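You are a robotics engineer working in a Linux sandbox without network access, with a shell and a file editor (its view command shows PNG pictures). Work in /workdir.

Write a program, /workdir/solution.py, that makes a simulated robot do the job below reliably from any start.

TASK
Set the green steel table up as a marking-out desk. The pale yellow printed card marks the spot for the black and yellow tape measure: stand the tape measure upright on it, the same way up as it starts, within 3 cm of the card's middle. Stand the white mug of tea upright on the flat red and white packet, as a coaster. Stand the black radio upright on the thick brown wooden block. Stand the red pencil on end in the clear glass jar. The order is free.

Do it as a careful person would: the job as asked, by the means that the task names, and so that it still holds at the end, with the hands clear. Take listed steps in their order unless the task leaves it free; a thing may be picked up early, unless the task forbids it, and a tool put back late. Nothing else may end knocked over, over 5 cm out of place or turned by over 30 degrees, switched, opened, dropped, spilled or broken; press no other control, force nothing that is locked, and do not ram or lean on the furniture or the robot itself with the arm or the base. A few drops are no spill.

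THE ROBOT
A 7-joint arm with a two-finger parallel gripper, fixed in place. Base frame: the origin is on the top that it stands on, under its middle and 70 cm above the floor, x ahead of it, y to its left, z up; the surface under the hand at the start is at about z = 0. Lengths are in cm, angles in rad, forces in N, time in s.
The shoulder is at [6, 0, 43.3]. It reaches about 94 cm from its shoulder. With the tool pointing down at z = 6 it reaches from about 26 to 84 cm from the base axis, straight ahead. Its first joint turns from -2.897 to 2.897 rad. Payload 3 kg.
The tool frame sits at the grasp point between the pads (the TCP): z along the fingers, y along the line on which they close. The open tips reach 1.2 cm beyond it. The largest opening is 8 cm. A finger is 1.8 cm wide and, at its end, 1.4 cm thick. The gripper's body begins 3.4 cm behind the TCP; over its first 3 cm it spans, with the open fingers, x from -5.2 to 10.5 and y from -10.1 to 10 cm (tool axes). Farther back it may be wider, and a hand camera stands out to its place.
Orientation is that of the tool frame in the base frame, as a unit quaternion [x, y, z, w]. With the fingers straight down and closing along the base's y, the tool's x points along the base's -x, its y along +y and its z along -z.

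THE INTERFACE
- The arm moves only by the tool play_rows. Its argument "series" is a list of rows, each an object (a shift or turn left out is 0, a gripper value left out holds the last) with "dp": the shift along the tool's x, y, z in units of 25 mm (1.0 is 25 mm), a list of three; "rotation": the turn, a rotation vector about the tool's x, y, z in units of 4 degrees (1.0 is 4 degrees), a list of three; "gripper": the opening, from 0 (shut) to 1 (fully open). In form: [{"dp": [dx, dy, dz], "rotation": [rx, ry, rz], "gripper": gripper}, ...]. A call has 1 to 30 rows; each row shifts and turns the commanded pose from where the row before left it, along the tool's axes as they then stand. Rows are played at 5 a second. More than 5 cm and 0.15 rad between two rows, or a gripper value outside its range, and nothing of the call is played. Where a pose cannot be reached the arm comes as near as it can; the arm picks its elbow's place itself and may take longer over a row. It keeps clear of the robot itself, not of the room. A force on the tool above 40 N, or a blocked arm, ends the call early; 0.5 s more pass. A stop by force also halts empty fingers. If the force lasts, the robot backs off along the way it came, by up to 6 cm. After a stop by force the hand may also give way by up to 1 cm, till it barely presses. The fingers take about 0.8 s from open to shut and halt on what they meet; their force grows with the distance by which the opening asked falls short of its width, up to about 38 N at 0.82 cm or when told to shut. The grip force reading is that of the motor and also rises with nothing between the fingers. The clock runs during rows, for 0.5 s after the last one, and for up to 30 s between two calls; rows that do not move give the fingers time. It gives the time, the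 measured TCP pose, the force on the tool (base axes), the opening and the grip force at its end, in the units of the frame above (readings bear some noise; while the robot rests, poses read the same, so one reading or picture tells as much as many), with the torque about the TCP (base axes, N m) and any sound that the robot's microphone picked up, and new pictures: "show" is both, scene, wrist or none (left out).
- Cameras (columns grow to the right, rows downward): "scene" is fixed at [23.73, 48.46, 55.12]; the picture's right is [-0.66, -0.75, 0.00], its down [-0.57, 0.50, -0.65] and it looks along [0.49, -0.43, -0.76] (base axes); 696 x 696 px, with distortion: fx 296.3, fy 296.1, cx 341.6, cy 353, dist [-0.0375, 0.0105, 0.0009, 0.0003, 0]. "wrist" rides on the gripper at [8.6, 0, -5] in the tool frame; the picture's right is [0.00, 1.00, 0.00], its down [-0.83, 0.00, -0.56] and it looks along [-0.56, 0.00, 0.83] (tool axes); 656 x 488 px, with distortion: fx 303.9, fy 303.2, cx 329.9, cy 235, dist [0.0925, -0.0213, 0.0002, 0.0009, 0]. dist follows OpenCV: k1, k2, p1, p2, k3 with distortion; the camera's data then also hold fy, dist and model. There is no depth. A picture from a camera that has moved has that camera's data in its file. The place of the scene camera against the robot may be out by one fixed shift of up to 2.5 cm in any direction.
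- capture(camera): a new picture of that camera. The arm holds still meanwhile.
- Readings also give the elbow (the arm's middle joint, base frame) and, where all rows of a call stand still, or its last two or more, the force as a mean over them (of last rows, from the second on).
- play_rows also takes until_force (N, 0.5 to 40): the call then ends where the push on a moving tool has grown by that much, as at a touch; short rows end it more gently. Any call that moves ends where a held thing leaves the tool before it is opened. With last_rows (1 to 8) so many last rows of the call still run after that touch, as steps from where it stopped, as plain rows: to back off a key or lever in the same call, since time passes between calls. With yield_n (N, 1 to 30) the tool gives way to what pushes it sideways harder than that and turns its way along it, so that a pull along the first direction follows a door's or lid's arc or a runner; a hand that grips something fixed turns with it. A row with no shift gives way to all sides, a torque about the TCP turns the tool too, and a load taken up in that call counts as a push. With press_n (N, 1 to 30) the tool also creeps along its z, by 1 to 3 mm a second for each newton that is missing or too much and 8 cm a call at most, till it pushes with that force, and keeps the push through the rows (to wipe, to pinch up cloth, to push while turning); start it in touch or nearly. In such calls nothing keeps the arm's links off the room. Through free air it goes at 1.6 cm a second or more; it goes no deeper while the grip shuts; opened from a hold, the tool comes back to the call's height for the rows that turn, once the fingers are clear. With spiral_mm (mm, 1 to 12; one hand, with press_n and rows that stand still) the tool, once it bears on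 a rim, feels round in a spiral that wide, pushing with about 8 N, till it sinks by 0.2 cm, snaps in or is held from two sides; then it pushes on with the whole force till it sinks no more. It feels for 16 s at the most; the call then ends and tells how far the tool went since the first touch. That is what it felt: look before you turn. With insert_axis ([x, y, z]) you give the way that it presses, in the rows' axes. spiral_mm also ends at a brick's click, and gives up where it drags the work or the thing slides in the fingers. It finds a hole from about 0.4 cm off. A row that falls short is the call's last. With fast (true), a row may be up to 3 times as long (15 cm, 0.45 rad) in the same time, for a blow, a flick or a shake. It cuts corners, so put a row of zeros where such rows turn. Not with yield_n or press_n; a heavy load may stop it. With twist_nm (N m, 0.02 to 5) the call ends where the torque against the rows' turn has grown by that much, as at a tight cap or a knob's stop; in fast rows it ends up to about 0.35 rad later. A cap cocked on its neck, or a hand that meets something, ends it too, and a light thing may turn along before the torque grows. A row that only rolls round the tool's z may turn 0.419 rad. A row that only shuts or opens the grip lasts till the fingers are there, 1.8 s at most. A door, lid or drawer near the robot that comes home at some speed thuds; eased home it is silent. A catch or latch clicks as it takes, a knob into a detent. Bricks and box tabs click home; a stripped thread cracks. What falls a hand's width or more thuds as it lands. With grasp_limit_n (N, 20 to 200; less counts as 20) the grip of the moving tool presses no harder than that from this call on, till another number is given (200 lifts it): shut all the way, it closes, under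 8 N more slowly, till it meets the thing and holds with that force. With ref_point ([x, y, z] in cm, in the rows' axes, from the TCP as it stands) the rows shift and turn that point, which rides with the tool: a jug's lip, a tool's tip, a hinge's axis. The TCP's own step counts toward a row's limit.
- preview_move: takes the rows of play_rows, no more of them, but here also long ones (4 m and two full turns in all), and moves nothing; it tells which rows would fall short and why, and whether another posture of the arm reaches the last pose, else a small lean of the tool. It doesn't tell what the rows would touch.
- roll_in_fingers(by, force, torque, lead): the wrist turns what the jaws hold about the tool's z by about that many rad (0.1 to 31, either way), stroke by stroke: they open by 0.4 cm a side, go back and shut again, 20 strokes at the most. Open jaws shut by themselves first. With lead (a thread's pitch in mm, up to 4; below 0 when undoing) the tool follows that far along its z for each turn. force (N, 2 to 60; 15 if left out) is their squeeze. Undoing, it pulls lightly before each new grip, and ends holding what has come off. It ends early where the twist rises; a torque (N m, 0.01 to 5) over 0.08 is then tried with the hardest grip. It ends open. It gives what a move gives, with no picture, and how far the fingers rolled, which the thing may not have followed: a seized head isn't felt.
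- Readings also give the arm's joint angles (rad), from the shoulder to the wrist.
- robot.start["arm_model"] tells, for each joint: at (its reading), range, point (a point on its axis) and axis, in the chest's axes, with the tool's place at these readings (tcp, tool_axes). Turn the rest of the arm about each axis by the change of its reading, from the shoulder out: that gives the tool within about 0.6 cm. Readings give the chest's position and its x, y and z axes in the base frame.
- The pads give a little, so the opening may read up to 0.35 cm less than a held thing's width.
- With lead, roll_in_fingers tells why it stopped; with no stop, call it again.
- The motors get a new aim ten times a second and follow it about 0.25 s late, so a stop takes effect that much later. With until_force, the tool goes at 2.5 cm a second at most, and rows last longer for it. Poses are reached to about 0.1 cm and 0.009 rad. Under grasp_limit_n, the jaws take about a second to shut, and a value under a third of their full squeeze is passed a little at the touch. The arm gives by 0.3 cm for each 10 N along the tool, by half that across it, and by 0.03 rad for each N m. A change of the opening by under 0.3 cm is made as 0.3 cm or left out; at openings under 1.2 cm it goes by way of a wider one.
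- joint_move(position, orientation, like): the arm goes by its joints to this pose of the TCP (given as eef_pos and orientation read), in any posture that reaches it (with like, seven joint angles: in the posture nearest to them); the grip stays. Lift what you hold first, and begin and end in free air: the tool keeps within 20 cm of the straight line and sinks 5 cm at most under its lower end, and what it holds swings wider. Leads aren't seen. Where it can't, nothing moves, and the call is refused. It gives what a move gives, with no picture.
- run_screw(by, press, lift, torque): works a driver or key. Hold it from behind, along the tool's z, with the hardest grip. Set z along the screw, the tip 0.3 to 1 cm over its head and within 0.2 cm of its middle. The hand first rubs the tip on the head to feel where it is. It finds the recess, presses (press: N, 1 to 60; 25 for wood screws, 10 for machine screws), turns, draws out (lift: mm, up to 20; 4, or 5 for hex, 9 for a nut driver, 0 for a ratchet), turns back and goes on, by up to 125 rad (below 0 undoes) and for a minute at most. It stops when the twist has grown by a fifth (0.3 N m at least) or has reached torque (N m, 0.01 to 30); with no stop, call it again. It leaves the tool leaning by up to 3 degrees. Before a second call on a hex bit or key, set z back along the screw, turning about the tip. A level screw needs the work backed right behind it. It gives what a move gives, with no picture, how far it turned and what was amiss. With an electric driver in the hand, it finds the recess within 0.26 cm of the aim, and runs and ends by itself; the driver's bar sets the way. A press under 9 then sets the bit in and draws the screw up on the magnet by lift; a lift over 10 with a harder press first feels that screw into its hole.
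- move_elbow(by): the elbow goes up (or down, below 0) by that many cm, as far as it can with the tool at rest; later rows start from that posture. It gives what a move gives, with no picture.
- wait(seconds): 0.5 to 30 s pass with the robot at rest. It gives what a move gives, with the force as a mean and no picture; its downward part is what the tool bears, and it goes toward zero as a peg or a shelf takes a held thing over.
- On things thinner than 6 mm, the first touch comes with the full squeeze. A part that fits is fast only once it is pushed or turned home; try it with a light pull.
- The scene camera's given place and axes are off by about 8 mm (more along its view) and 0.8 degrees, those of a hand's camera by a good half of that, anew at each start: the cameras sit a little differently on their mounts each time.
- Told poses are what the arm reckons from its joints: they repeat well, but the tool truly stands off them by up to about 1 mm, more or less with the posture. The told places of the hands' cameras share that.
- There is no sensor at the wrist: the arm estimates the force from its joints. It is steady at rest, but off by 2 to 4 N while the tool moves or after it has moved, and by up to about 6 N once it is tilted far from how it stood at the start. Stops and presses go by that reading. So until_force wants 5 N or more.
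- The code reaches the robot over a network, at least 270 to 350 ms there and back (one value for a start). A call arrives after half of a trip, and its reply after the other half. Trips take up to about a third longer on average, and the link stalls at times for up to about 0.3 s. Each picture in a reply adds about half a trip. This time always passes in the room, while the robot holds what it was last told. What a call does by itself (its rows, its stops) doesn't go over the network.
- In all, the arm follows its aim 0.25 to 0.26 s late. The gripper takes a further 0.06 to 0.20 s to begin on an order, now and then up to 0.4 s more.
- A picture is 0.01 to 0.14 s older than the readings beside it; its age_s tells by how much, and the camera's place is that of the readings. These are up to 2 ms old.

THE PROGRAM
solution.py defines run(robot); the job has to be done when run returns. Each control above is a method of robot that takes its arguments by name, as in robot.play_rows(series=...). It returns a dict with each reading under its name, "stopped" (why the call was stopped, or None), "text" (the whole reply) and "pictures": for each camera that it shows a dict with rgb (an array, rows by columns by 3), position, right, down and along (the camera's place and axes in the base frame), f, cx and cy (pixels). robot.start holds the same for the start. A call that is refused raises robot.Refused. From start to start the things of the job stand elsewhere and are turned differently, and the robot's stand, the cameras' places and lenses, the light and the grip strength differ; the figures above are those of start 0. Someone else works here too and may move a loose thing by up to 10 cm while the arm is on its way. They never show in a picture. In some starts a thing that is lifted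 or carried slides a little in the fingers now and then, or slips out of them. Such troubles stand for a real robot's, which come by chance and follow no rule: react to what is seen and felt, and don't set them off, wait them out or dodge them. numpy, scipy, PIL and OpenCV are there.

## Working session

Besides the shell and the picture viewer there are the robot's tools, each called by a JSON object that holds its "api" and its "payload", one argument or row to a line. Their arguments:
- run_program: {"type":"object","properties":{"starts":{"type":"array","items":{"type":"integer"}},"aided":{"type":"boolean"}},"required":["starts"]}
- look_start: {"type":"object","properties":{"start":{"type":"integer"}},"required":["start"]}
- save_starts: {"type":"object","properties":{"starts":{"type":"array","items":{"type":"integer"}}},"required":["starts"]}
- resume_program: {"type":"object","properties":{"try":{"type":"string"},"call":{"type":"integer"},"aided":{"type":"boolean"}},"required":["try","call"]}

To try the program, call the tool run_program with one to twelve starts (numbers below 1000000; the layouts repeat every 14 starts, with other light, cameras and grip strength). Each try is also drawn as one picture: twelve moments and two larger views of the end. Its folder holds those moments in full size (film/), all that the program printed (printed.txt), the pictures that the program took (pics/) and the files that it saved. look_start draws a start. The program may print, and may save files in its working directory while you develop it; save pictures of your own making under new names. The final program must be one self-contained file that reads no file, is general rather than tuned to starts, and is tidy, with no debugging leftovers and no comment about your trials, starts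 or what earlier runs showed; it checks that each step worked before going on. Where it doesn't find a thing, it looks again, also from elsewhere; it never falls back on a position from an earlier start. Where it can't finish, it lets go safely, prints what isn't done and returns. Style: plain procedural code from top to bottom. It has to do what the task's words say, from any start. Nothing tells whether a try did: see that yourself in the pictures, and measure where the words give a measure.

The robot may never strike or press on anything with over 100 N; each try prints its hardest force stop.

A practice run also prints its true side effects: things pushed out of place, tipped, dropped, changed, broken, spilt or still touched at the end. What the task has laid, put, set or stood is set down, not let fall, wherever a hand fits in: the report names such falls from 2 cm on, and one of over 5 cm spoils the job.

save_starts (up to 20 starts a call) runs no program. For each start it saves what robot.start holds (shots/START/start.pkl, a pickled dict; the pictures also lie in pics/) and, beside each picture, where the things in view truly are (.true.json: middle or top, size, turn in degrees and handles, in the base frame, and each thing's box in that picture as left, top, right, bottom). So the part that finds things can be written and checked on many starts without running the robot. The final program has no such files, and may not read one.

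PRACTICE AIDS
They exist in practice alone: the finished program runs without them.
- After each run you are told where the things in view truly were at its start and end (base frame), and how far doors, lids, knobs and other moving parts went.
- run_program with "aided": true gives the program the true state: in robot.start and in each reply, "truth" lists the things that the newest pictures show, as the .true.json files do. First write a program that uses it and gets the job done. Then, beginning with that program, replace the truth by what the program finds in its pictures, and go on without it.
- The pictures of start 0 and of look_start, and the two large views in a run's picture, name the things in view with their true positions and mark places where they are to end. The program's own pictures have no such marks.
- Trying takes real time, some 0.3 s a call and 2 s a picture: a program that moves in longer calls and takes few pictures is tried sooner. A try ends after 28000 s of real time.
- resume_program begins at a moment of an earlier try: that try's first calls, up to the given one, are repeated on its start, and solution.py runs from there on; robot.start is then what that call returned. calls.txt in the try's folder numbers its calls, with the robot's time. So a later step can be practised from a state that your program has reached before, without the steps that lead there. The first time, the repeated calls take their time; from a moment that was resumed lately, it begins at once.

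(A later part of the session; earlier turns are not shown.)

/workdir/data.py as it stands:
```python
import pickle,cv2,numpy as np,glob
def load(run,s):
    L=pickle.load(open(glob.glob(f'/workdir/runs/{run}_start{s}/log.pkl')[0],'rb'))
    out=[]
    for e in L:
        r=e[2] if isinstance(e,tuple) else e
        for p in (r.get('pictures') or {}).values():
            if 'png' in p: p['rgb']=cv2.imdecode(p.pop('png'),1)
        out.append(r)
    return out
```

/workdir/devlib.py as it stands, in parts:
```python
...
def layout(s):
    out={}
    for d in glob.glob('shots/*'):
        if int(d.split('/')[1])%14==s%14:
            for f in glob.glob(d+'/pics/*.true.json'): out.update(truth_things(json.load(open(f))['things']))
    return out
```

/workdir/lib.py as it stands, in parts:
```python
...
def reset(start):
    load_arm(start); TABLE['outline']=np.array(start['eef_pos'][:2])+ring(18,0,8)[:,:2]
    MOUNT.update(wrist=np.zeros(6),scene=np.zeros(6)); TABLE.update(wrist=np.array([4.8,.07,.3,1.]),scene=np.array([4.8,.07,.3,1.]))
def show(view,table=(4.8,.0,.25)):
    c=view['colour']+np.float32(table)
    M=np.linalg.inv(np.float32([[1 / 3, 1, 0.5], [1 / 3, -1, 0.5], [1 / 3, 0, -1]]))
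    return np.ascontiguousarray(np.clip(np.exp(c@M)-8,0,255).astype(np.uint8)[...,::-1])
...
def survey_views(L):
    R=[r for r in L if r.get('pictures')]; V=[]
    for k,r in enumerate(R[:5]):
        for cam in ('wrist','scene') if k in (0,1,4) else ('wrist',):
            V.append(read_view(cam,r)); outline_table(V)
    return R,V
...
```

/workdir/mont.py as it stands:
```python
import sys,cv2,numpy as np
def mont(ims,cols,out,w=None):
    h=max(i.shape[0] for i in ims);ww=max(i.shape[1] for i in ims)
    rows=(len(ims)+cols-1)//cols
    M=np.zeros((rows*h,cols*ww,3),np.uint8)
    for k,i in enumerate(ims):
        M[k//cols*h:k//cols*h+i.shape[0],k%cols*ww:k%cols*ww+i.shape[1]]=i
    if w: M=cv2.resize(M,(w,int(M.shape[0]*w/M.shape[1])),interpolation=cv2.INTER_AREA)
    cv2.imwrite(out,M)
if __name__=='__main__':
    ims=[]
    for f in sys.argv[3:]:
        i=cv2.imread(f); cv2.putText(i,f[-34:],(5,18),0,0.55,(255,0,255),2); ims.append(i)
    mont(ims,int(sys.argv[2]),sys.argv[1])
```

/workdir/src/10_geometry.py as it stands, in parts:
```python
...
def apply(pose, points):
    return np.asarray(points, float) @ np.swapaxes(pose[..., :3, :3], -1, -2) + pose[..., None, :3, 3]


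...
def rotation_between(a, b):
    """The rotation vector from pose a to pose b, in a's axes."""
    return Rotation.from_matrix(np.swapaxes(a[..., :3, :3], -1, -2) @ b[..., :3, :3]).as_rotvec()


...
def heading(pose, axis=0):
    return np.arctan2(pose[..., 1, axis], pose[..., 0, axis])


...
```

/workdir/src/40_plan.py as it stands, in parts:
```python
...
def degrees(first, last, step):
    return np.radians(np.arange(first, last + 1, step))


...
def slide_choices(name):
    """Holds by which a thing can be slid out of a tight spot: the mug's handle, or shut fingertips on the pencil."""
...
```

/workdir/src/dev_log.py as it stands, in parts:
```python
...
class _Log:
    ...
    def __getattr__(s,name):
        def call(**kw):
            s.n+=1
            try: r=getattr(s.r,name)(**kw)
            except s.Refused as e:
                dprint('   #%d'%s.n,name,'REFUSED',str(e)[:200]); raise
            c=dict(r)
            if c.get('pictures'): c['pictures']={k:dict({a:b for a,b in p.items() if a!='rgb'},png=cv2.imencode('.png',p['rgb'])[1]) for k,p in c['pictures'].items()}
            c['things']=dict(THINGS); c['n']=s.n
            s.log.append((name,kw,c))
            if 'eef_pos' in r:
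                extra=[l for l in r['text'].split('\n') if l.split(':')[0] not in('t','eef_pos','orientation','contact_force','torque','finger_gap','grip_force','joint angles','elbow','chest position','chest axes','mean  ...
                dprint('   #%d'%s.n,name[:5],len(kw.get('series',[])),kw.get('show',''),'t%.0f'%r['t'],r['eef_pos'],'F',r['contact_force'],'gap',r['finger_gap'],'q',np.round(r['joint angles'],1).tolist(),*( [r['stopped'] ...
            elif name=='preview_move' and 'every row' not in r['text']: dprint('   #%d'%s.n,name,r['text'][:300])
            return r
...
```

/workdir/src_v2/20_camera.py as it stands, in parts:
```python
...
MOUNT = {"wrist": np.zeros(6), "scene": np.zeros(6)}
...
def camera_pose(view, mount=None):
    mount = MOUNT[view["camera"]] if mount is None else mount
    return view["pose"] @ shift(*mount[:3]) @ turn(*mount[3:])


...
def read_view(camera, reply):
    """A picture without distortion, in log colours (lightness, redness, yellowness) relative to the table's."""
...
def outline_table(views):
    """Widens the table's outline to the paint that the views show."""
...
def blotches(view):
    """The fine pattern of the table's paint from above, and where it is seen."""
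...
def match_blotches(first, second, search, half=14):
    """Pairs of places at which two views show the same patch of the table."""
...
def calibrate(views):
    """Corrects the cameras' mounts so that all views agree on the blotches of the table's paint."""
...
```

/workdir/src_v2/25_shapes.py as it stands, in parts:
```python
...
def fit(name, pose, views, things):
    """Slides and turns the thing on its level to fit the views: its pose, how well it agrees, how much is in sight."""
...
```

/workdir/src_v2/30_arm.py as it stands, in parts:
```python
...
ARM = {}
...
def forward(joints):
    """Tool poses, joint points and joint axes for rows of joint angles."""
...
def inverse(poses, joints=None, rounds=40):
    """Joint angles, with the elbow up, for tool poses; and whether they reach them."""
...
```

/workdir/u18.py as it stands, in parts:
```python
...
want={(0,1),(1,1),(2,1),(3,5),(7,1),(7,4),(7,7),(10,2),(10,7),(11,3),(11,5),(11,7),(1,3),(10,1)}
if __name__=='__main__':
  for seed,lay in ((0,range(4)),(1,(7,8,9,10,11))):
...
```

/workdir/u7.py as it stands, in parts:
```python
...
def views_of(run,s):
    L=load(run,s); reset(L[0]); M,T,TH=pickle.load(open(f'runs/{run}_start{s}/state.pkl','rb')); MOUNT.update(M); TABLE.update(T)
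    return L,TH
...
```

```bash
cd /workdir && cat > u23.py <<'E'
from u7 import *
for run,s in (('007',4),('012',116)):
    L,TH=views_of(run,s); T=[r for r in L if r.get('things') and 'mug' in r['things']][0]['things']
    print(s,'shoulder',ARM['shoulder'],'span',ARM['span'],'range',ARM['range'].round(2).tolist())
    print(ARM['points'],ARM['tool'][:3,3])
    print({n:(P[:2,3].round(1).tolist(),round(np.degrees(heading(P)))) for n,P in T.items()})
    ch=slide_choices('mug'); G=np.array([g for g,c in ch]); P=T['mug']@G
    j,ok=inverse(P); t=forward(j)[0]
    print(np.c_[np.linalg.norm(t[:,:3,3]-P[:,:3,3],axis=1),np.linalg.norm(rotation_between(t,P),axis=1),j])
E
OMP_NUM_THREADS=1 python u23.py; grep -n -A12 "PLAN mug->None" runs/007_start4/dev.txt | head -50; cat shots/4/pics/*scene.true.json | head -c 2500; ls shots
```

```text
4 shoulder [ 6.01  0.   43.31] span 71.94639502082183 range [[-2.86, 2.86], [-1.73, 1.73], [-2.86, 2.86], [0.1, 3.04], [-2.86, 2.86], [-0.58, 3.12], [-3.65, 2.08]]
[[  6.01   0.    43.31]
 [  6.01   0.    43.31]
 [ -2.57  -1.04  73.71]
 [  4.87  -4.    75.71]
 [ 36.93 -12.73  54.76]
 [ 36.93 -12.73  54.76]
 [ 45.5  -14.66  44.04]] [ 45.48 -14.66  34.04]
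{'radio': ([41.8, 12.0], 6), 'block': ([73.9, -5.5], 105), 'packet': ([62.4, -38.4], 4), 'mug': ([76.1, -61.3], 123), 'tape': ([54.1, -58.6], 177), 'card': ([47.5, -41.1], 89), 'pencil': ([39.1, -19.9], 80), 'jar': ([57.5, -15.4], 0)}
[[ 7.54  0.13 -0.65  1.69 -0.13  0.5  -0.11  0.6  -2.67]
 [ 0.    0.   -0.67  1.62 -0.06  0.54 -0.34  0.42 -2.53]
 [ 0.    0.   -0.67  1.58 -0.1   0.65 -0.48  0.28 -2.36]
 [ 0.    0.   -0.66  1.58 -0.17  0.67 -0.63  0.19 -2.16]
 [ 0.    0.   -0.63  1.61 -0.29  0.64 -0.76  0.13 -1.92]
 [ 0.    0.   -0.54  1.66 -0.58  0.63 -0.65  0.04 -1.74]
 [ 8.28  0.09 -0.35  1.69 -0.99  0.77  0.02 -0.1  -1.93]
 [16.88  0.2  -0.24  1.69 -1.15  0.86  0.44 -0.17 -2.1 ]
 [18.85  0.24 -0.18  1.69 -1.01  0.78  1.4  -0.29 -3.11]
 [29.16  0.36 -0.2   1.69 -1.23  0.59  1.89 -0.31 -3.39]
 [32.13  0.4  -0.22  1.69 -1.25  0.69  1.57 -0.41 -3.02]
 [ 7.55  0.13 -0.65  1.69 -0.13  0.5  -0.11  0.6   0.47]
 [ 0.    0.   -0.67  1.62 -0.06  0.54 -0.34  0.42  0.61]
 [ 0.    0.   -0.67  1.58 -0.1   0.65 -0.48  0.28  0.78]
 [ 0.    0.   -0.66  1.58 -0.17  0.67 -0.63  0.19  0.98]
 [ 0.    0.   -0.63  1.61 -0.29  0.64 -0.76  0.13  1.22]
 [ 0.    0.   -0.54  1.66 -0.58  0.63 -0.65  0.04  1.4 ]
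 [ 8.27  0.09 -0.35  1.69 -0.98  0.77  0.02 -0.1   1.21]
 [16.84  0.2  -0.24  1.69 -1.15  0.86  0.44 -0.17  1.04]
 [18.84  0.24 -0.18  1.69 -1.01  0.78  1.4  -0.29  0.03]
 [27.16  0.33 -0.24  1.69 -1.14  0.6   1.76 -0.35 -0.22]
 [30.78  0.39 -0.21  1.69 -1.22  0.73  1.49 -0.42  0.17]]
116 shoulder [ 6.   0.  43.3] span 71.93870528696561 range [[-2.86, 2.86], [-1.73, 1.73], [-2.86, 2.86], [0.1, 3.04], [-2.86, 2.86], [-0.58, 3.12], [-3.65, 2.08]]
[[  6.     0.    43.3 ]
 [  6.     0.    43.3 ]
 [  3.18   6.65  74.07]
 [  6.33  -0.74  75.95]
 [ 17.7  -27.4   49.44]
 [ 17.7  -27.4   49.44]
 [ 21.17 -35.52  38.77]] [ 21.15 -35.57  28.77]
{'radio': ([42.2, 11.9], 6), 'block': ([74.5, -5.8], 104), 'packet': ([62.7, -38.9], 3), 'mug': ([76.4, -62.1], 123), 'tape': ([54.3, -59.2], 178), 'card': ([47.6, -41.5], 88), 'pencil': ([39.3, -20.0], 80), 'jar': ([57.9, -15.7], 0)}
[[ 9.75  0.21 -0.66  1.69 -0.18  0.5  -0.05  0.67 -2.7 ]
 [ 6.47  0.14 -0.65  1.69 -0.22  0.5  -0.08  0.53 -2.64]
 [ 3.46  0.08 -0.64  1.69 -0.26  0.5  -0.13  0.4  -2.55]
 [ 1.56  0.04 -0.63  1.69 -0.3   0.5  -0.24  0.28 -2.41]
 [ 2.59  0.03 -0.62  1.69 -0.39  0.5  -0.34  0.2  -2.23]
 [ 4.67  0.05 -0.62  1.69 -0.52  0.5  -0.46  0.14 -1.99]
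 [ 6.78  0.08 -0.61  1.69 -0.67  0.5  -0.64  0.11 -1.67]
 [27.28  0.32 -0.22  1.69 -1.31  0.71  1.1  -0.05 -2.55]
 [19.78  0.25 -0.19  1.69 -1.04  0.78  1.34 -0.28 -3.03]
 [28.    0.35 -0.2   1.69 -1.22  0.8   1.32 -0.32 -2.81]
 [33.38  0.42 -0.25  1.69 -1.27  0.63  1.65 -0.42 -3.1 ]
 [ 9.74  0.21 -0.66  1.69 -0.18  0.5  -0.05  0.67  0.44]
 [ 6.46  0.14 -0.65  1.69 -0.22  0.5  -0.08  0.53  0.5 ]
 [ 3.45  0.08 -0.64  1.69 -0.26  0.5  -0.13  0.4   0.59]
 [ 1.56  0.04 -0.63  1.69 -0.3   0.5  -0.24  0.28  0.73]
 [ 2.6   0.03 -0.62  1.69 -0.39  0.5  -0.34  0.2   0.92]
 [ 4.69  0.05 -0.62  1.69 -0.52  0.5  -0.46  0.14  1.15]
 [ 6.79  0.09 -0.61  1.69 -0.67  0.5  -0.63  0.11  1.47]
 [27.29  0.32 -0.22  1.69 -1.31  0.71  1.1  -0.05  0.59]
 [19.81  0.25 -0.19  1.69 -1.04  0.78  1.34 -0.28  0.11]
 [31.09  0.39 -0.18  1.69 -1.31  0.79  1.39 -0.28  0.37]
 [32.68  0.41 -0.22  1.69 -1.28  0.73  1.5  -0.41  0.22]]
23:PLAN mug->None c6.3 g[7.2 0.  6.2] ax[-0.64  0.   -0.77] lift0 place(64.1 -47.2 6.2 y-57)
24-   #14 play_ 14  t58 [70.35, -52.58, 14.82] F [2.2, 0.6, 2.5] gap 3.18 q [-0.7, 1.1, -0.0, 1.2, -0.9, 0.2, -2.0]
25-   #15 play_ 1 both t59 [70.38, -52.56, 14.87] F [1.8, 0.6, 2.8] gap 3.18 q [-0.7, 1.1, -0.0, 1.2, -0.9, 0.2, -2.0]
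26-  track mug sure q0.96 s1.69 (76.2 -61.2 0.0 y123)
27-   #16 play_ 7  t63 [71.48, -53.95, 10.16] F [0.0, 2.3, 2.9] gap 3.18 q [-0.7, 1.3, -0.0, 1.0, -0.8, 0.2, -2.1]
28-   #17 play_ 1 both t64 [71.48, -53.93, 10.16] F [0.0, 2.3, 3.0] gap 3.18 q [-0.7, 1.3, -0.0, 1.0, -0.8, 0.2, -2.1]
29-  track mug sure q0.95 s1.53 (76.2 -61.2 0.0 y123)
30-   #18 play_ 6  t67 [72.28, -55.06, 6.23] F [1.0, 3.2, 0.8] gap 3.18 q [-0.7, 1.6, 0.1, 0.6, -0.7, 0.3, -2.3]
31-   #19 play_ 1 both t68 [72.29, -55.05, 6.21] F [1.8, 1.8, 1.4] gap 3.18 q [-0.7, 1.6, 0.1, 0.6, -0.7, 0.3, -2.3]
32-  track mug sure q0.92 s1.06 (76.2 -61.2 0.0 y123)
33-   #20 play_ 3  t70 [72.29, -55.05, 6.21] F [1.8, 1.9, 1.5] gap 1.38 q [-0.7, 1.6, 0.1, 0.6, -0.7, 0.3, -2.3]
34-PICK mug True
35-   #21 play_ 24  t76 [64.21, -47.19, 6.21] F [0.4, -2.6, 1.6] gap 1.38 q [-0.3, 1.2, -0.6, 1.4, -1.0, -0.2, -1.5]
{"time_s": 0.0, "things": [{"name": "tape measure", "centre": [54.4, -58.4, 3.3], "size": [7.2, 3.2, 6.7], "yaw": 0.0, "tilt": 1, "foot_top_z": [0.0, 6.7], "box": [462, 498, 511, 546]}, {"name": "job card", "centre": [47.7, -41.0, 0.0], "size": [12.7, 7.6, 0.1], "yaw": -91.0, "tilt": 0, "foot_top_z": [0.0, 0.1], "box": [357, 433, 426, 503]}, {"name": "mug", "centre": [75.3, -59.6, 4.8], "size": [11.6, 7.8, 9.5], "yaw": 124.0, "tilt": 0, "foot_top_z": [0.0, 9.5], "handles": [[72.3, -55.2, 5.6]], "box": [537, 432, 622, 496]}, {"name": "disc packet", "centre": [62.5, -38.2, 1.3], "size": [11.0, 11.0, 2.5], "yaw": -86.0, "tilt": 0, "foot_top_z": [0.0, 2.5], "box": [400, 391, 474, 454]}, {"name": "radio", "centre": [41.9, 12.1, 9.6], "size": [26.0, 8.6, 19.2], "yaw": -174.0, "tilt": 0, "foot_top_z": [0.0, 19.2], "handles": [[41.9, 12.1, 18.4]], "box": [208, 266, 308, 351]}, {"name": "timber offcut", "centre": [74.1, -5.2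, 3.0], "size": [28.0, 14.0, 6.0], "yaw": 105.0, "tilt": 0, "foot_top_z": [0.0, 6.0], "box": [339, 287, 444, 362]}, {"name": "carpenter pencil", "centre": [39.2, -19.7, 0.4], "size": [11.0, 1.3, 0.8], "yaw": 80.0, "tilt": 0, "foot_top_z": [0.0, 0.8], "box": [295, 386, 314, 427]}, {"name": "brush jar", "top": [57.6, -15.2, 0.4], "size": [4.8, 4.8], "yaw": 83.0}, {"name": "brush jar", "centre": [57.6, -15.2, 4.5], "size": [7.0, 7.0, 9.0], "yaw": 83.0, "tilt": 0, "foot_top_z": [0.0, 9.0], "box": [347, 334, 376, 378]}]}0
1
10
11
12
13
14
15
16
17
18
19
2
3
4
5
6
7
8
9
```

View /workdir/runs/012_start116/film.png

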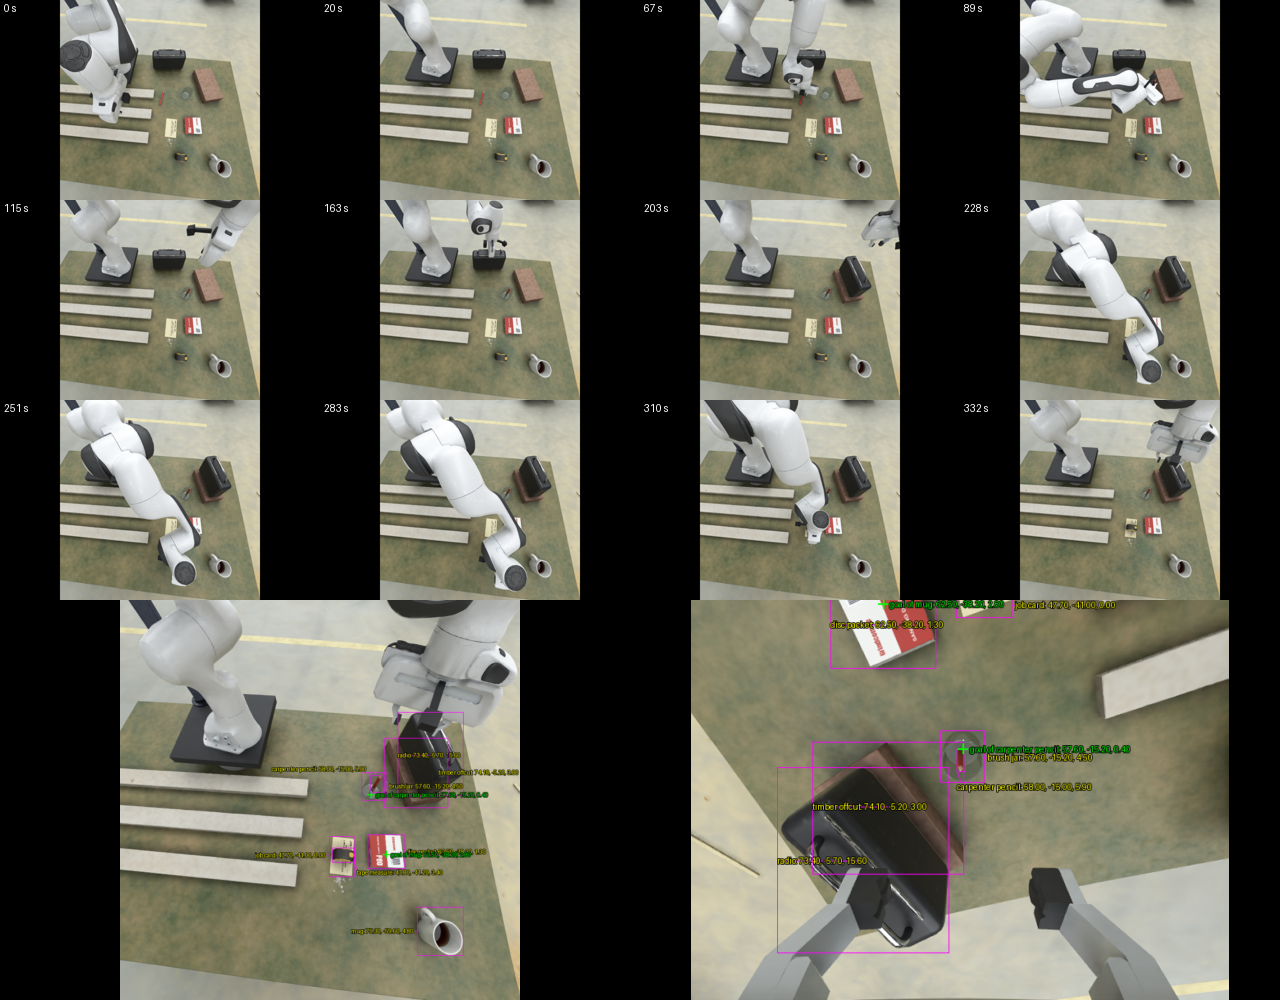

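```bash
cd /workdir && cat devlib.py | head -40; cat > u24.py <<'E'
from lib import *
import re
for f in sorted(glob.glob('runs/0[01][0-9]_start*/dev.txt')):
    run,s=re.search(r'(\d+)_start(\d+)',f).groups(); s=int(s)
    if int(run)<7: continue
    txt=open(f).read(); T=layout(s%14); m=re.search(r'MOUNT (.*)',txt)
    if not m: continue
    E={}
    for n,x,y in re.findall(r'LOCATE (\w+) True \((\S+) (\S+) ',txt.split('PLAN')[0]):
        if n in T: E[n]=np.array([float(x),float(y)])-T[n][:2,3]
    e=np.array(list(E.values())); d=np.linalg.norm(e,axis=1)
    print(run,s,'mean',e.mean(0),'med %.2f max %.2f'%(np.median(d),d.max()),m[1])
E
OMP_NUM_THREADS=1 python u24.py
```

```text
import pickle,json,glob,time,numpy as np,cv2
from itertools import product,permutations
from scipy.spatial.transform import Rotation
from scipy.optimize import least_squares
NAMES={'tape measure':'tape','job card':'card','mug':'mug','disc packet':'packet','radio':'radio','timber offcut':'block','carpenter pencil':'pencil','brush jar':'jar'}
def truth_things(tr):
    out={}
    for t in tr:
        if 'centre' in t and t['name'] in NAMES:
            n=NAMES[t['name']]; P=np.eye(4); P[:3,:3]=Rotation.from_euler('z',t['yaw'],degrees=True).as_matrix(); P[:2,3]=t['centre'][:2]; P[2,3]=t['foot_top_z'][0]
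            if n=='mug': P[:3,3]-=1.75*P[:3,0]
            out[n]=P
    return out
def layout(s):
    out={}
    for d in glob.glob('shots/*'):
        if int(d.split('/')[1])%14==s%14:
            for f in glob.glob(d+'/pics/*.true.json'): out.update(truth_things(json.load(open(f))['things']))
    return out
007 0 mean [0.11 0.04] med 0.10 max 0.22 12 [-0.03, -0.0, 0.07, -0.21, -0.14, -0.02, 1.12, 0.69, -1.98, -0.58, 0.62, -0.11]
007 2 mean [0.14 0.05] med 0.14 max 0.30 11 [-0.03, 0.41, -0.67, -0.18, 0.19, -0.31, 1.68, 0.68, -0.71, -0.27, -0.39, -0.16]
007 3 mean [-0.08 -0.05] med 0.14 max 0.32 11 [-0.26, 0.01, 0.03, -0.15, 0.0, 0.07, 1.5, 1.18, -3.79, -0.16, -0.23, 0.15]
007 4 mean [-0.16 -0.19] med 0.22 max 0.36 9 [-0.08, 0.09, -0.57, -0.01, -0.02, 0.35, -0.49, -0.83, -0.52, -1.07, 0.7, -0.35]
007 5 mean [0.02 0.1 ] med 0.05 max 0.50 12 [0.12, 0.25, -0.6, -0.48, 0.26, -0.34, -0.8, 1.24, -2.02, -0.01, 0.17, 0.85]
007 7 mean [-0.05  0.08] med 0.14 max 0.22 9 [0.29, 0.26, -0.31, 0.13, 0.5, 0.25, 1.06, -0.27, 1.86, -0.41, 0.25, -0.59]
007 8 mean [0.02 0.05] med 0.10 max 0.14 9 [0.2, 0.59, 0.6, 0.09, -0.31, 0.17, 0.88, 1.02, -1.44, 0.39, -0.46, -0.27]
008 12 mean [-0.12  0.02] med 0.10 max 0.20 9 [0.16, -0.01, 0.42, -0.06, -0.18, 0.55, 1.68, 0.15, -0.72, 0.19, -0.59, -0.29]
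008 3 mean [-0.09 -0.  ] med 0.10 max 0.32 11 [-0.27, -0.01, 0.03, -0.17, 0.03, 0.07, 1.5, 1.21, -3.79, -0.15, -0.22, 0.13]
008 5 mean [0.01 0.05] med 0.00 max 0.20 12 [0.14, 0.2, -0.59, -0.5, 0.26, -0.33, -0.82, 1.25, -1.98, -0.01, 0.17, 0.86]
008 8 mean [0.01 0.05] med 0.10 max 0.14 9 [0.18, 0.6, 0.61, 0.11, -0.3, 0.2, 0.88, 1.05, -1.42, 0.39, -0.46, -0.25]
009 10 mean [0.05 0.02] med 0.10 max 0.14 9 [0.43, -0.3, 0.46, -0.57, -0.09, 0.72, -0.24, -1.78, 1.32, -0.42, -0.67, -0.54]
010 12 mean [-0.08  0.02] med 0.10 max 0.20 9 [0.17, 0.01, 0.42, -0.06, -0.16, 0.52, 1.7, 0.15, -0.72, 0.2, -0.6, -0.31]
011 104 mean [0.21 0.05] med 0.20 max 0.57 12 [0.48, 0.08, 0.75, -0.15, -0.39, -0.33, -0.53, 0.54, -0.18, -0.36, 0.15, -0.08]
011 105 mean [-0.01 -0.06] med 0.10 max 0.22 9 [-0.02, 0.51, -0.87, -0.02, -0.07, 0.09, -0.92, 0.78, -1.19, -0.32, -0.68, -0.75]
011 107 mean [-0.    0.02] med 0.09 max 0.20 9 [0.05, -0.33, 0.73, 0.03, -0.21, 0.24, 1.29, -0.82, 0.76, -0.17, 0.75, -0.4]
011 108 mean [-0.1   0.12] med 0.20 max 0.22 9 [-0.13, 0.0, 0.01, -0.5, 0.24, -0.55, -1.21, -1.05, 1.71, -0.53, 0.42, -0.24]
011 109 mean [ 0.05 -0.18] med 0.20 max 0.30 9 [-0.01, -0.11, 0.49, -0.28, 0.31, 0.06, -0.43, -1.77, 3.33, -0.02, 0.76, 0.29]
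011 111 mean [ 0.04 -0.13] med 0.14 max 0.28 8 [-0.34, -0.5, -1.01, -0.13, 0.18, -0.2, 1.34, -0.23, -0.26, 0.32, 0.15, -0.71]
012 112 mean [ 0.06 -0.1 ] med 0.10 max 0.22 12 [-0.37, -0.34, 0.03, -0.28, 0.37, -0.09, -1.86, -0.09, 0.46, -0.58, 0.19, -1.09]
012 113 mean [ 0.08 -0.  ] med 0.10 max 0.15 10 [0.48, 0.17, -0.04, 0.25, 0.08, -0.04, -0.08, -1.14, 1.87, -0.09, -0.39, 0.23]
012 114 mean [ 0.05 -0.11] med 0.14 max 0.22 11 [-0.01, 0.26, 0.17, -0.23, 0.1, 0.15, 1.22, 0.8, 0.93, 0.64, 0.44, 0.46]
012 115 mean [0.02 0.03] med 0.10 max 0.20 12 [-0.26, 0.7, 0.41, -0.11, -0.02, -0.03, -0.12, -1.27, -0.34, -0.29, 0.03, -0.05]
012 116 mean [ 0.15 -0.58] med 0.65 max 1.06 8 [-0.02, -0.08, -1.42, 0.08, -0.03, 0.67, -0.5, 1.33, -1.28, -0.9, 0.51, 1.66]
012 117 mean [-0.01  0.08] med 0.10 max 0.14 12 [0.18, -0.39, 0.37, 0.14, -0.05, 0.1, 1.78, -0.56, 0.6, -0.1, -0.39, -0.55]
012 119 mean [ 0.1  -0.06] med 0.17 max 0.22 12 [-0.26, -0.45, 0.63, -0.09, -0.2, 0.05, 1.2, -0.55, 0.33, 0.12, 0.3, 0.31]
012 121 mean [0.06 0.2 ] med 0.22 max 0.28 9 [0.19, 0.03, -0.63, -0.1, 0.22, 0.33, -1.76, -0.6, 1.07, 0.78, -0.52, -0.47]
```

```bash
cd /workdir && cat > u25.py <<'E'
from lib import *
def sviews(run,s):
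    L=load(run,s); reset(L[0]); V=[]
    for c in('wrist','scene'): V.append(read_view(c,L[0])); outline_table(V)
    for r in L[1:]:
        if r.get('things'): break
        for c in r.get('pictures') or (): V.append(read_view(c,r)); outline_table(V)
    return L,V
def errs(V,s):
    T=layout(s%14); e=[]
    for n in T:
        P,q,si=fit(n,T[n],V,T)
        if si>.5: e.append((P-T[n])[:2,3])
    d=np.linalg.norm(e,axis=1); return 'med %.2f max %.2f'%(np.median(d),d.max())
def mt(): return (np.r_[MOUNT['wrist'],MOUNT['scene']]*np.repeat([1,57.3,1,57.3],3)).round(2)
if __name__=='__main__':
  L,V=sviews('012',116); print(len(V))
  print(errs(V,116))
  for k in range(3):
    F=[blotches(v) for v in V]
    for i,j in combinations(range(len(V)),2):
        m=match_blotches(F[i],F[j],18 if k==0 else 8)
        if len(m): d=m[:,1]-m[:,0]; print('   ',i,j,V[i]['camera'][0],V[j]['camera'][0],len(m),np.median(d,0),d.std(0))
    calibrate(V); print(mt(),errs(V,116))
  mont([show(v) for v in V],4,'v/a.png')
E
OMP_NUM_THREADS=1 python u25.py
```

```text
8
med 0.39 max 0.71
    0 1 w s 74 [0.03 2.06] [0.37 0.78]
    0 2 w s 73 [0.03 2.08] [0.35 0.77]
    0 3 w w 34 [-1.15 -1.02] [0.06 0.06]
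    0 4 w w 84 [ 0.16 -0.48] [0.16 0.18]
    0 5 w w 66 [ 0.51 -1.  ] [0.22 0.32]
    0 6 w w 43 [1.06 0.67] [0.08 0.2 ]
    0 7 w w 26 [1.4  0.72] [0.14 0.35]
    1 2 s s 300 [-0.  0.] [0.02 0.02]
    1 3 s w 88 [-1.25 -2.69] [0.21 0.33]
    1 4 s w 146 [-0.2  -3.37] [0.49 0.7 ]
    1 5 s w 123 [ 0.1 -3.7] [0.28 0.55]
    1 6 s w 83 [ 0.81 -2.85] [0.62 0.47]
    1 7 s w 57 [ 1.26 -3.01] [0.32 0.61]
    2 3 s w 87 [-1.25 -2.69] [0.2  0.33]
    2 4 s w 146 [-0.2  -3.39] [0.48 0.7 ]
    2 5 s w 123 [ 0.11 -3.68] [0.27 0.55]
    2 6 s w 85 [ 0.82 -2.85] [0.66 0.49]
    2 7 s w 56 [ 1.21 -3.01] [0.32 0.59]
    3 4 w w 59 [1.09 0.45] [0.04 0.07]
    3 5 w w 58 [ 1.4  -0.13] [0.11 0.15]
    4 5 w w 140 [ 0.45 -0.44] [0.14 0.16]
    4 6 w w 88 [0.88 0.93] [0.11 0.13]
    4 7 w w 61 [1.34 0.95] [0.21 0.3 ]
    5 6 w w 67 [0.39 1.11] [0.09 0.1 ]
    5 7 w w 54 [0.84 1.03] [0.16 0.17]
    6 7 w w 80 [0.49 0.02] [0.15 0.16]
[-0.02 -0.08 -1.42  0.08 -0.03  0.67 -0.5   1.33 -1.28 -0.9   0.51  1.66] med 0.65 max 1.09
    0 1 w s 91 [-0.1  -0.35] [0.08 0.08]
    0 2 w s 94 [-0.12 -0.36] [0.08 0.09]
    0 3 w w 41 [-0.15 -0.31] [0.06 0.06]
    0 4 w w 87 [-0.2 -0.4] [0.06 0.1 ]
    0 5 w w 72 [-0.08 -0.34] [0.06 0.12]
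    0 6 w w 42 [-0.02 -0.37] [0.07 0.1 ]
    0 7 w w 32 [-0.07 -0.18] [0.05 0.11]
    1 2 s s 304 [0. 0.] [0.02 0.02]
    1 3 s w 115 [0.02 0.02] [0.07 0.05]
    1 4 s w 197 [-0.11 -0.02] [0.07 0.05]
    1 5 s w 183 [ 0.07 -0.02] [0.09 0.09]
    1 6 s w 108 [-0.   -0.04] [0.05 0.05]
    1 7 s w 85 [-0.02  0.08] [0.1 0.1]
    2 3 s w 115 [0.   0.02] [0.07 0.05]
    2 4 s w 200 [-0.11 -0.02] [0.07 0.06]
    2 5 s w 183 [ 0.08 -0.02] [0.09 0.09]
    2 6 s w 115 [-0.01 -0.04] [0.05 0.05]
    2 7 s w 86 [-0.01  0.08] [0.09 0.09]
    3 4 w w 75 [-0.06 -0.03] [0.05 0.05]
    3 5 w w 70 [ 0.04 -0.03] [0.08 0.12]
    4 5 w w 157 [0.16 0.  ] [0.12 0.09]
    4 6 w w 96 [0.15 0.02] [0.07 0.07]
    4 7 w w 68 [0.1  0.21] [0.12 0.11]
    5 6 w w 76 [-0.03 -0.05] [0.12 0.1 ]
    5 7 w w 58 [-0.04  0.1 ] [0.08 0.12]
    6 7 w w 89 [-0.    0.13] [0.1  0.09]
[-0.02 -0.08 -1.42  0.08 -0.03  0.67 -0.5   1.32 -1.28 -0.91  0.51  1.66] med 0.65 max 1.09
    0 1 w s 91 [-0.1  -0.35] [0.08 0.08]
    0 2 w s 94 [-0.12 -0.36] [0.08 0.09]
    0 3 w w 41 [-0.15 -0.31] [0.07 0.06]
    0 4 w w 87 [-0.2 -0.4] [0.06 0.1 ]
    0 5 w w 72 [-0.08 -0.34] [0.06 0.12]
    0 6 w w 42 [-0.02 -0.37] [0.07 0.1 ]
    0 7 w w 32 [-0.07 -0.18] [0.05 0.11]
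    1 2 s s 304 [0. 0.] [0.02 0.02]
    1 3 s w 115 [0.02 0.02] [0.07 0.05]
    1 4 s w 197 [-0.11 -0.02] [0.07 0.06]
    1 5 s w 183 [ 0.07 -0.02] [0.09 0.09]
    1 6 s w 108 [-0.   -0.04] [0.05 0.05]
    1 7 s w 85 [-0.02  0.08] [0.1 0.1]
    2 3 s w 115 [0.01 0.02] [0.07 0.05]
    2 4 s w 200 [-0.11 -0.02] [0.07 0.06]
    2 5 s w 183 [ 0.08 -0.02] [0.09 0.09]
    2 6 s w 115 [-0.01 -0.04] [0.05 0.05]
    2 7 s w 86 [-0.01  0.08] [0.09 0.09]
    3 4 w w 75 [-0.06 -0.03] [0.05 0.05]
    3 5 w w 70 [ 0.04 -0.03] [0.08 0.12]
    4 5 w w 157 [0.16 0.  ] [0.12 0.09]
    4 6 w w 96 [0.15 0.02] [0.07 0.07]
    4 7 w w 68 [0.1  0.21] [0.12 0.11]
    5 6 w w 76 [-0.03 -0.05] [0.12 0.1 ]
    5 7 w w 58 [-0.04  0.1 ] [0.08 0.12]
    6 7 w w 89 [-0.    0.13] [0.1  0.09]
[-0.02 -0.08 -1.42  0.08 -0.03  0.67 -0.5   1.32 -1.28 -0.91  0.51  1.66] med 0.65 max 1.09
```

```bash
cd /workdir && cat > u26.py <<'E'
from u25 import *
def cal2(V,extra):
    F=[blotches(v) for v in V]; poses=[camera_pose(v) for v in V]; links=[]
    for i,j in combinations(range(len(V)),2):
        if 'wrist' in (V[i]['camera'],V[j]['camera']):
            pl=np.pad(match_blotches(F[i],F[j],8),((0,0),(0,0),(0,1)))
            links.append([(k,apply(np.linalg.inv(poses[k]),pl[:,side])) for side,k in enumerate((i,j))])
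    def mis(m):
        M={'wrist':m[:6],'scene':m[6:12]}; eyes=[camera_pose(v,M[v['camera']]) for v in V]
        E=[m[:12]*np.repeat([.1,5,.03,2],3),m[12:]*(1-extra)*1e3]
        for link in links:
            P=[]
            for k,d in link:
                d=d.copy(); w=V[k]['camera']=='wrist'; d[:,:2]*=1+(m[13] if w else m[14])
                ray=d@eyes[k][:3,:3].T; eye=eyes[k][:3,3]
                P.append(eye[:2]-ray[:,:2]*(eye[2]-m[12])/ray[:,2:])
            E.append((P[0]-P[1]).ravel())
        return np.concatenate(E)
    r=least_squares(mis,np.r_[MOUNT['wrist'],MOUNT['scene'],0,0,0],loss='cauchy',f_scale=8/60,x_scale=np.r_[np.repeat([1,.02,1,.02],3),1,.02,.02])
    return (r.x*np.r_[np.repeat([1,57.3,1,57.3],3),1,100,100]).round(2),'rms %.3f'%np.sqrt(np.mean(np.minimum(r.fun**2,.25)))
for run,s in (('012',116),('007',4),('012',113),('011',104)):
    L,V=sviews(run,s); calibrate(V); print(s,mt(),errs(V,s),L[0]['eef_pos'],L[0]['orientation'])
    print({k:np.round(v,3).tolist() for k,v in L[0]['pictures']['wrist'].items() if k in('f','fy','cx','cy','dist','age_s')})
    for ex in ((0,0,0),(1,0,0),(0,1,1),(1,1,1)): print('   ',ex,*cal2(V,np.array(ex)))
E
OMP_NUM_THREADS=1 python u26.py
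```

```text
116 [-0.02 -0.08 -1.42  0.08 -0.03  0.67 -0.5   1.33 -1.28 -0.9   0.51  1.66] med 0.65 max 1.09 [21.14, -35.56, 28.79] [-0.003, 1.0, -0.003, -0.001]
{'f': 303.9, 'cx': 329.9, 'cy': 235.0, 'fy': 303.2, 'dist': [0.092, -0.021, 0.0, 0.001, 0.0], 'age_s': 0.091}
    (0, 0, 0) [ 0.01 -0.16 -2.16 -0.02 -0.06  0.66 -0.47  1.32 -1.34 -0.91  0.5   1.65  0.   -1.17  0.  ] rms 0.154
    (1, 0, 0) [ 0.1   0.4  -2.96  0.14  0.03  0.53 -0.21  1.03 -2.09 -0.85  0.37  1.5   0.75 -1.24  0.  ] rms 0.145
    (0, 1, 1) [ 0.   -0.16 -2.21 -0.03 -0.05  0.65 -0.43  1.2  -0.77 -1.02  0.47  1.64  0.   -1.25  0.82] rms 0.154
    (1, 1, 1) [ 0.09  0.39 -2.98  0.14  0.04  0.52 -0.18  0.94 -1.7  -0.93  0.35  1.5   0.74 -1.28  0.54] rms 0.144
4 [-0.08  0.09 -0.57 -0.01 -0.02  0.35 -0.49 -0.83 -0.52 -1.07  0.7  -0.35] med 0.25 max 0.33 [45.46, -14.65, 34.03] [0.001, 1.0, 0.0, -0.001]
{'f': 303.9, 'cx': 329.9, 'cy': 235.0, 'fy': 303.2, 'dist': [0.092, -0.021, 0.0, 0.001, 0.0], 'age_s': 0.044}
    (0, 0, 0) [-0.07  0.06 -0.77 -0.04 -0.02  0.35 -0.48 -0.83 -0.53 -1.07  0.69 -0.34  0.   -0.34 -0.  ] rms 0.052
    (1, 0, 0) [-0.06  0.09 -0.79 -0.03 -0.02  0.33 -0.47 -0.87 -0.54 -1.06  0.67 -0.35  0.05 -0.3  -0.  ] rms 0.052
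    (0, 1, 1) [-0.07  0.06 -0.77 -0.04 -0.02  0.35 -0.49 -0.83 -0.57 -1.06  0.69 -0.34  0.   -0.35 -0.07] rms 0.052
    (1, 1, 1) [-0.06  0.1  -0.79 -0.02 -0.02  0.33 -0.47 -0.87 -0.6  -1.06  0.68 -0.35  0.05 -0.29 -0.09] rms 0.052
113 [ 0.48  0.17 -0.04  0.25  0.08 -0.04 -0.08 -1.14  1.87 -0.09 -0.39  0.23] med 0.10 max 0.14 [20.79, -41.37, 39.34] [0.0, 1.0, 0.0, 0.0]
{'f': 303.9, 'cx': 329.9, 'cy': 235.0, 'fy': 303.2, 'dist': [0.092, -0.021, 0.0, 0.001, 0.0], 'age_s': 0.106}
    (0, 0, 0) [ 0.48  0.17 -0.04  0.25  0.08 -0.05 -0.07 -1.14  1.88 -0.09 -0.39  0.23  0.    0.    0.  ] rms 0.050
    (1, 0, 0) [ 0.48  0.21 -0.11  0.25  0.08 -0.05 -0.07 -1.19  1.82 -0.08 -0.4   0.22  0.08  0.    0.  ] rms 0.050
    (0, 1, 1) [ 0.48  0.18 -0.03  0.25  0.08 -0.05 -0.09 -1.13  1.93 -0.09 -0.38  0.22  0.    0.02  0.1 ] rms 0.050
    (1, 1, 1) [ 0.48  0.23 -0.05  0.26  0.09 -0.05 -0.09 -1.18  1.86 -0.08 -0.39  0.22  0.08  0.1   0.07] rms 0.050
104 [ 0.48  0.08  0.75 -0.15 -0.39 -0.33 -0.53  0.54 -0.18 -0.36  0.15 -0.08] med 0.18 max 0.53 [18.55, 37.56, 32.24] [0.0, 1.0, 0.001, 0.0]
{'f': 303.9, 'cx': 329.9, 'cy': 235.0, 'fy': 303.2, 'dist': [0.092, -0.021, 0.0, 0.001, 0.0], 'age_s': 0.024}
    (0, 0, 0) [ 0.48  0.08  0.75 -0.15 -0.39 -0.33 -0.53  0.54 -0.18 -0.35  0.15 -0.08 -0.   -0.    0.  ] rms 0.055
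    (1, 0, 0) [ 0.45 -0.02  0.94 -0.17 -0.42 -0.26 -0.56  0.59  0.03 -0.37  0.16 -0.02 -0.23 -0.    0.  ] rms 0.054
    (0, 1, 1) [ 0.49  0.05  0.55 -0.18 -0.39 -0.33 -0.54  0.51 -0.09 -0.39  0.16 -0.09 -0.   -0.34  0.18] rms 0.054
    (1, 1, 1) [ 0.46 -0.02  0.74 -0.19 -0.42 -0.28 -0.56  0.54  0.08 -0.4   0.17 -0.03 -0.18 -0.27  0.19] rms 0.054
```

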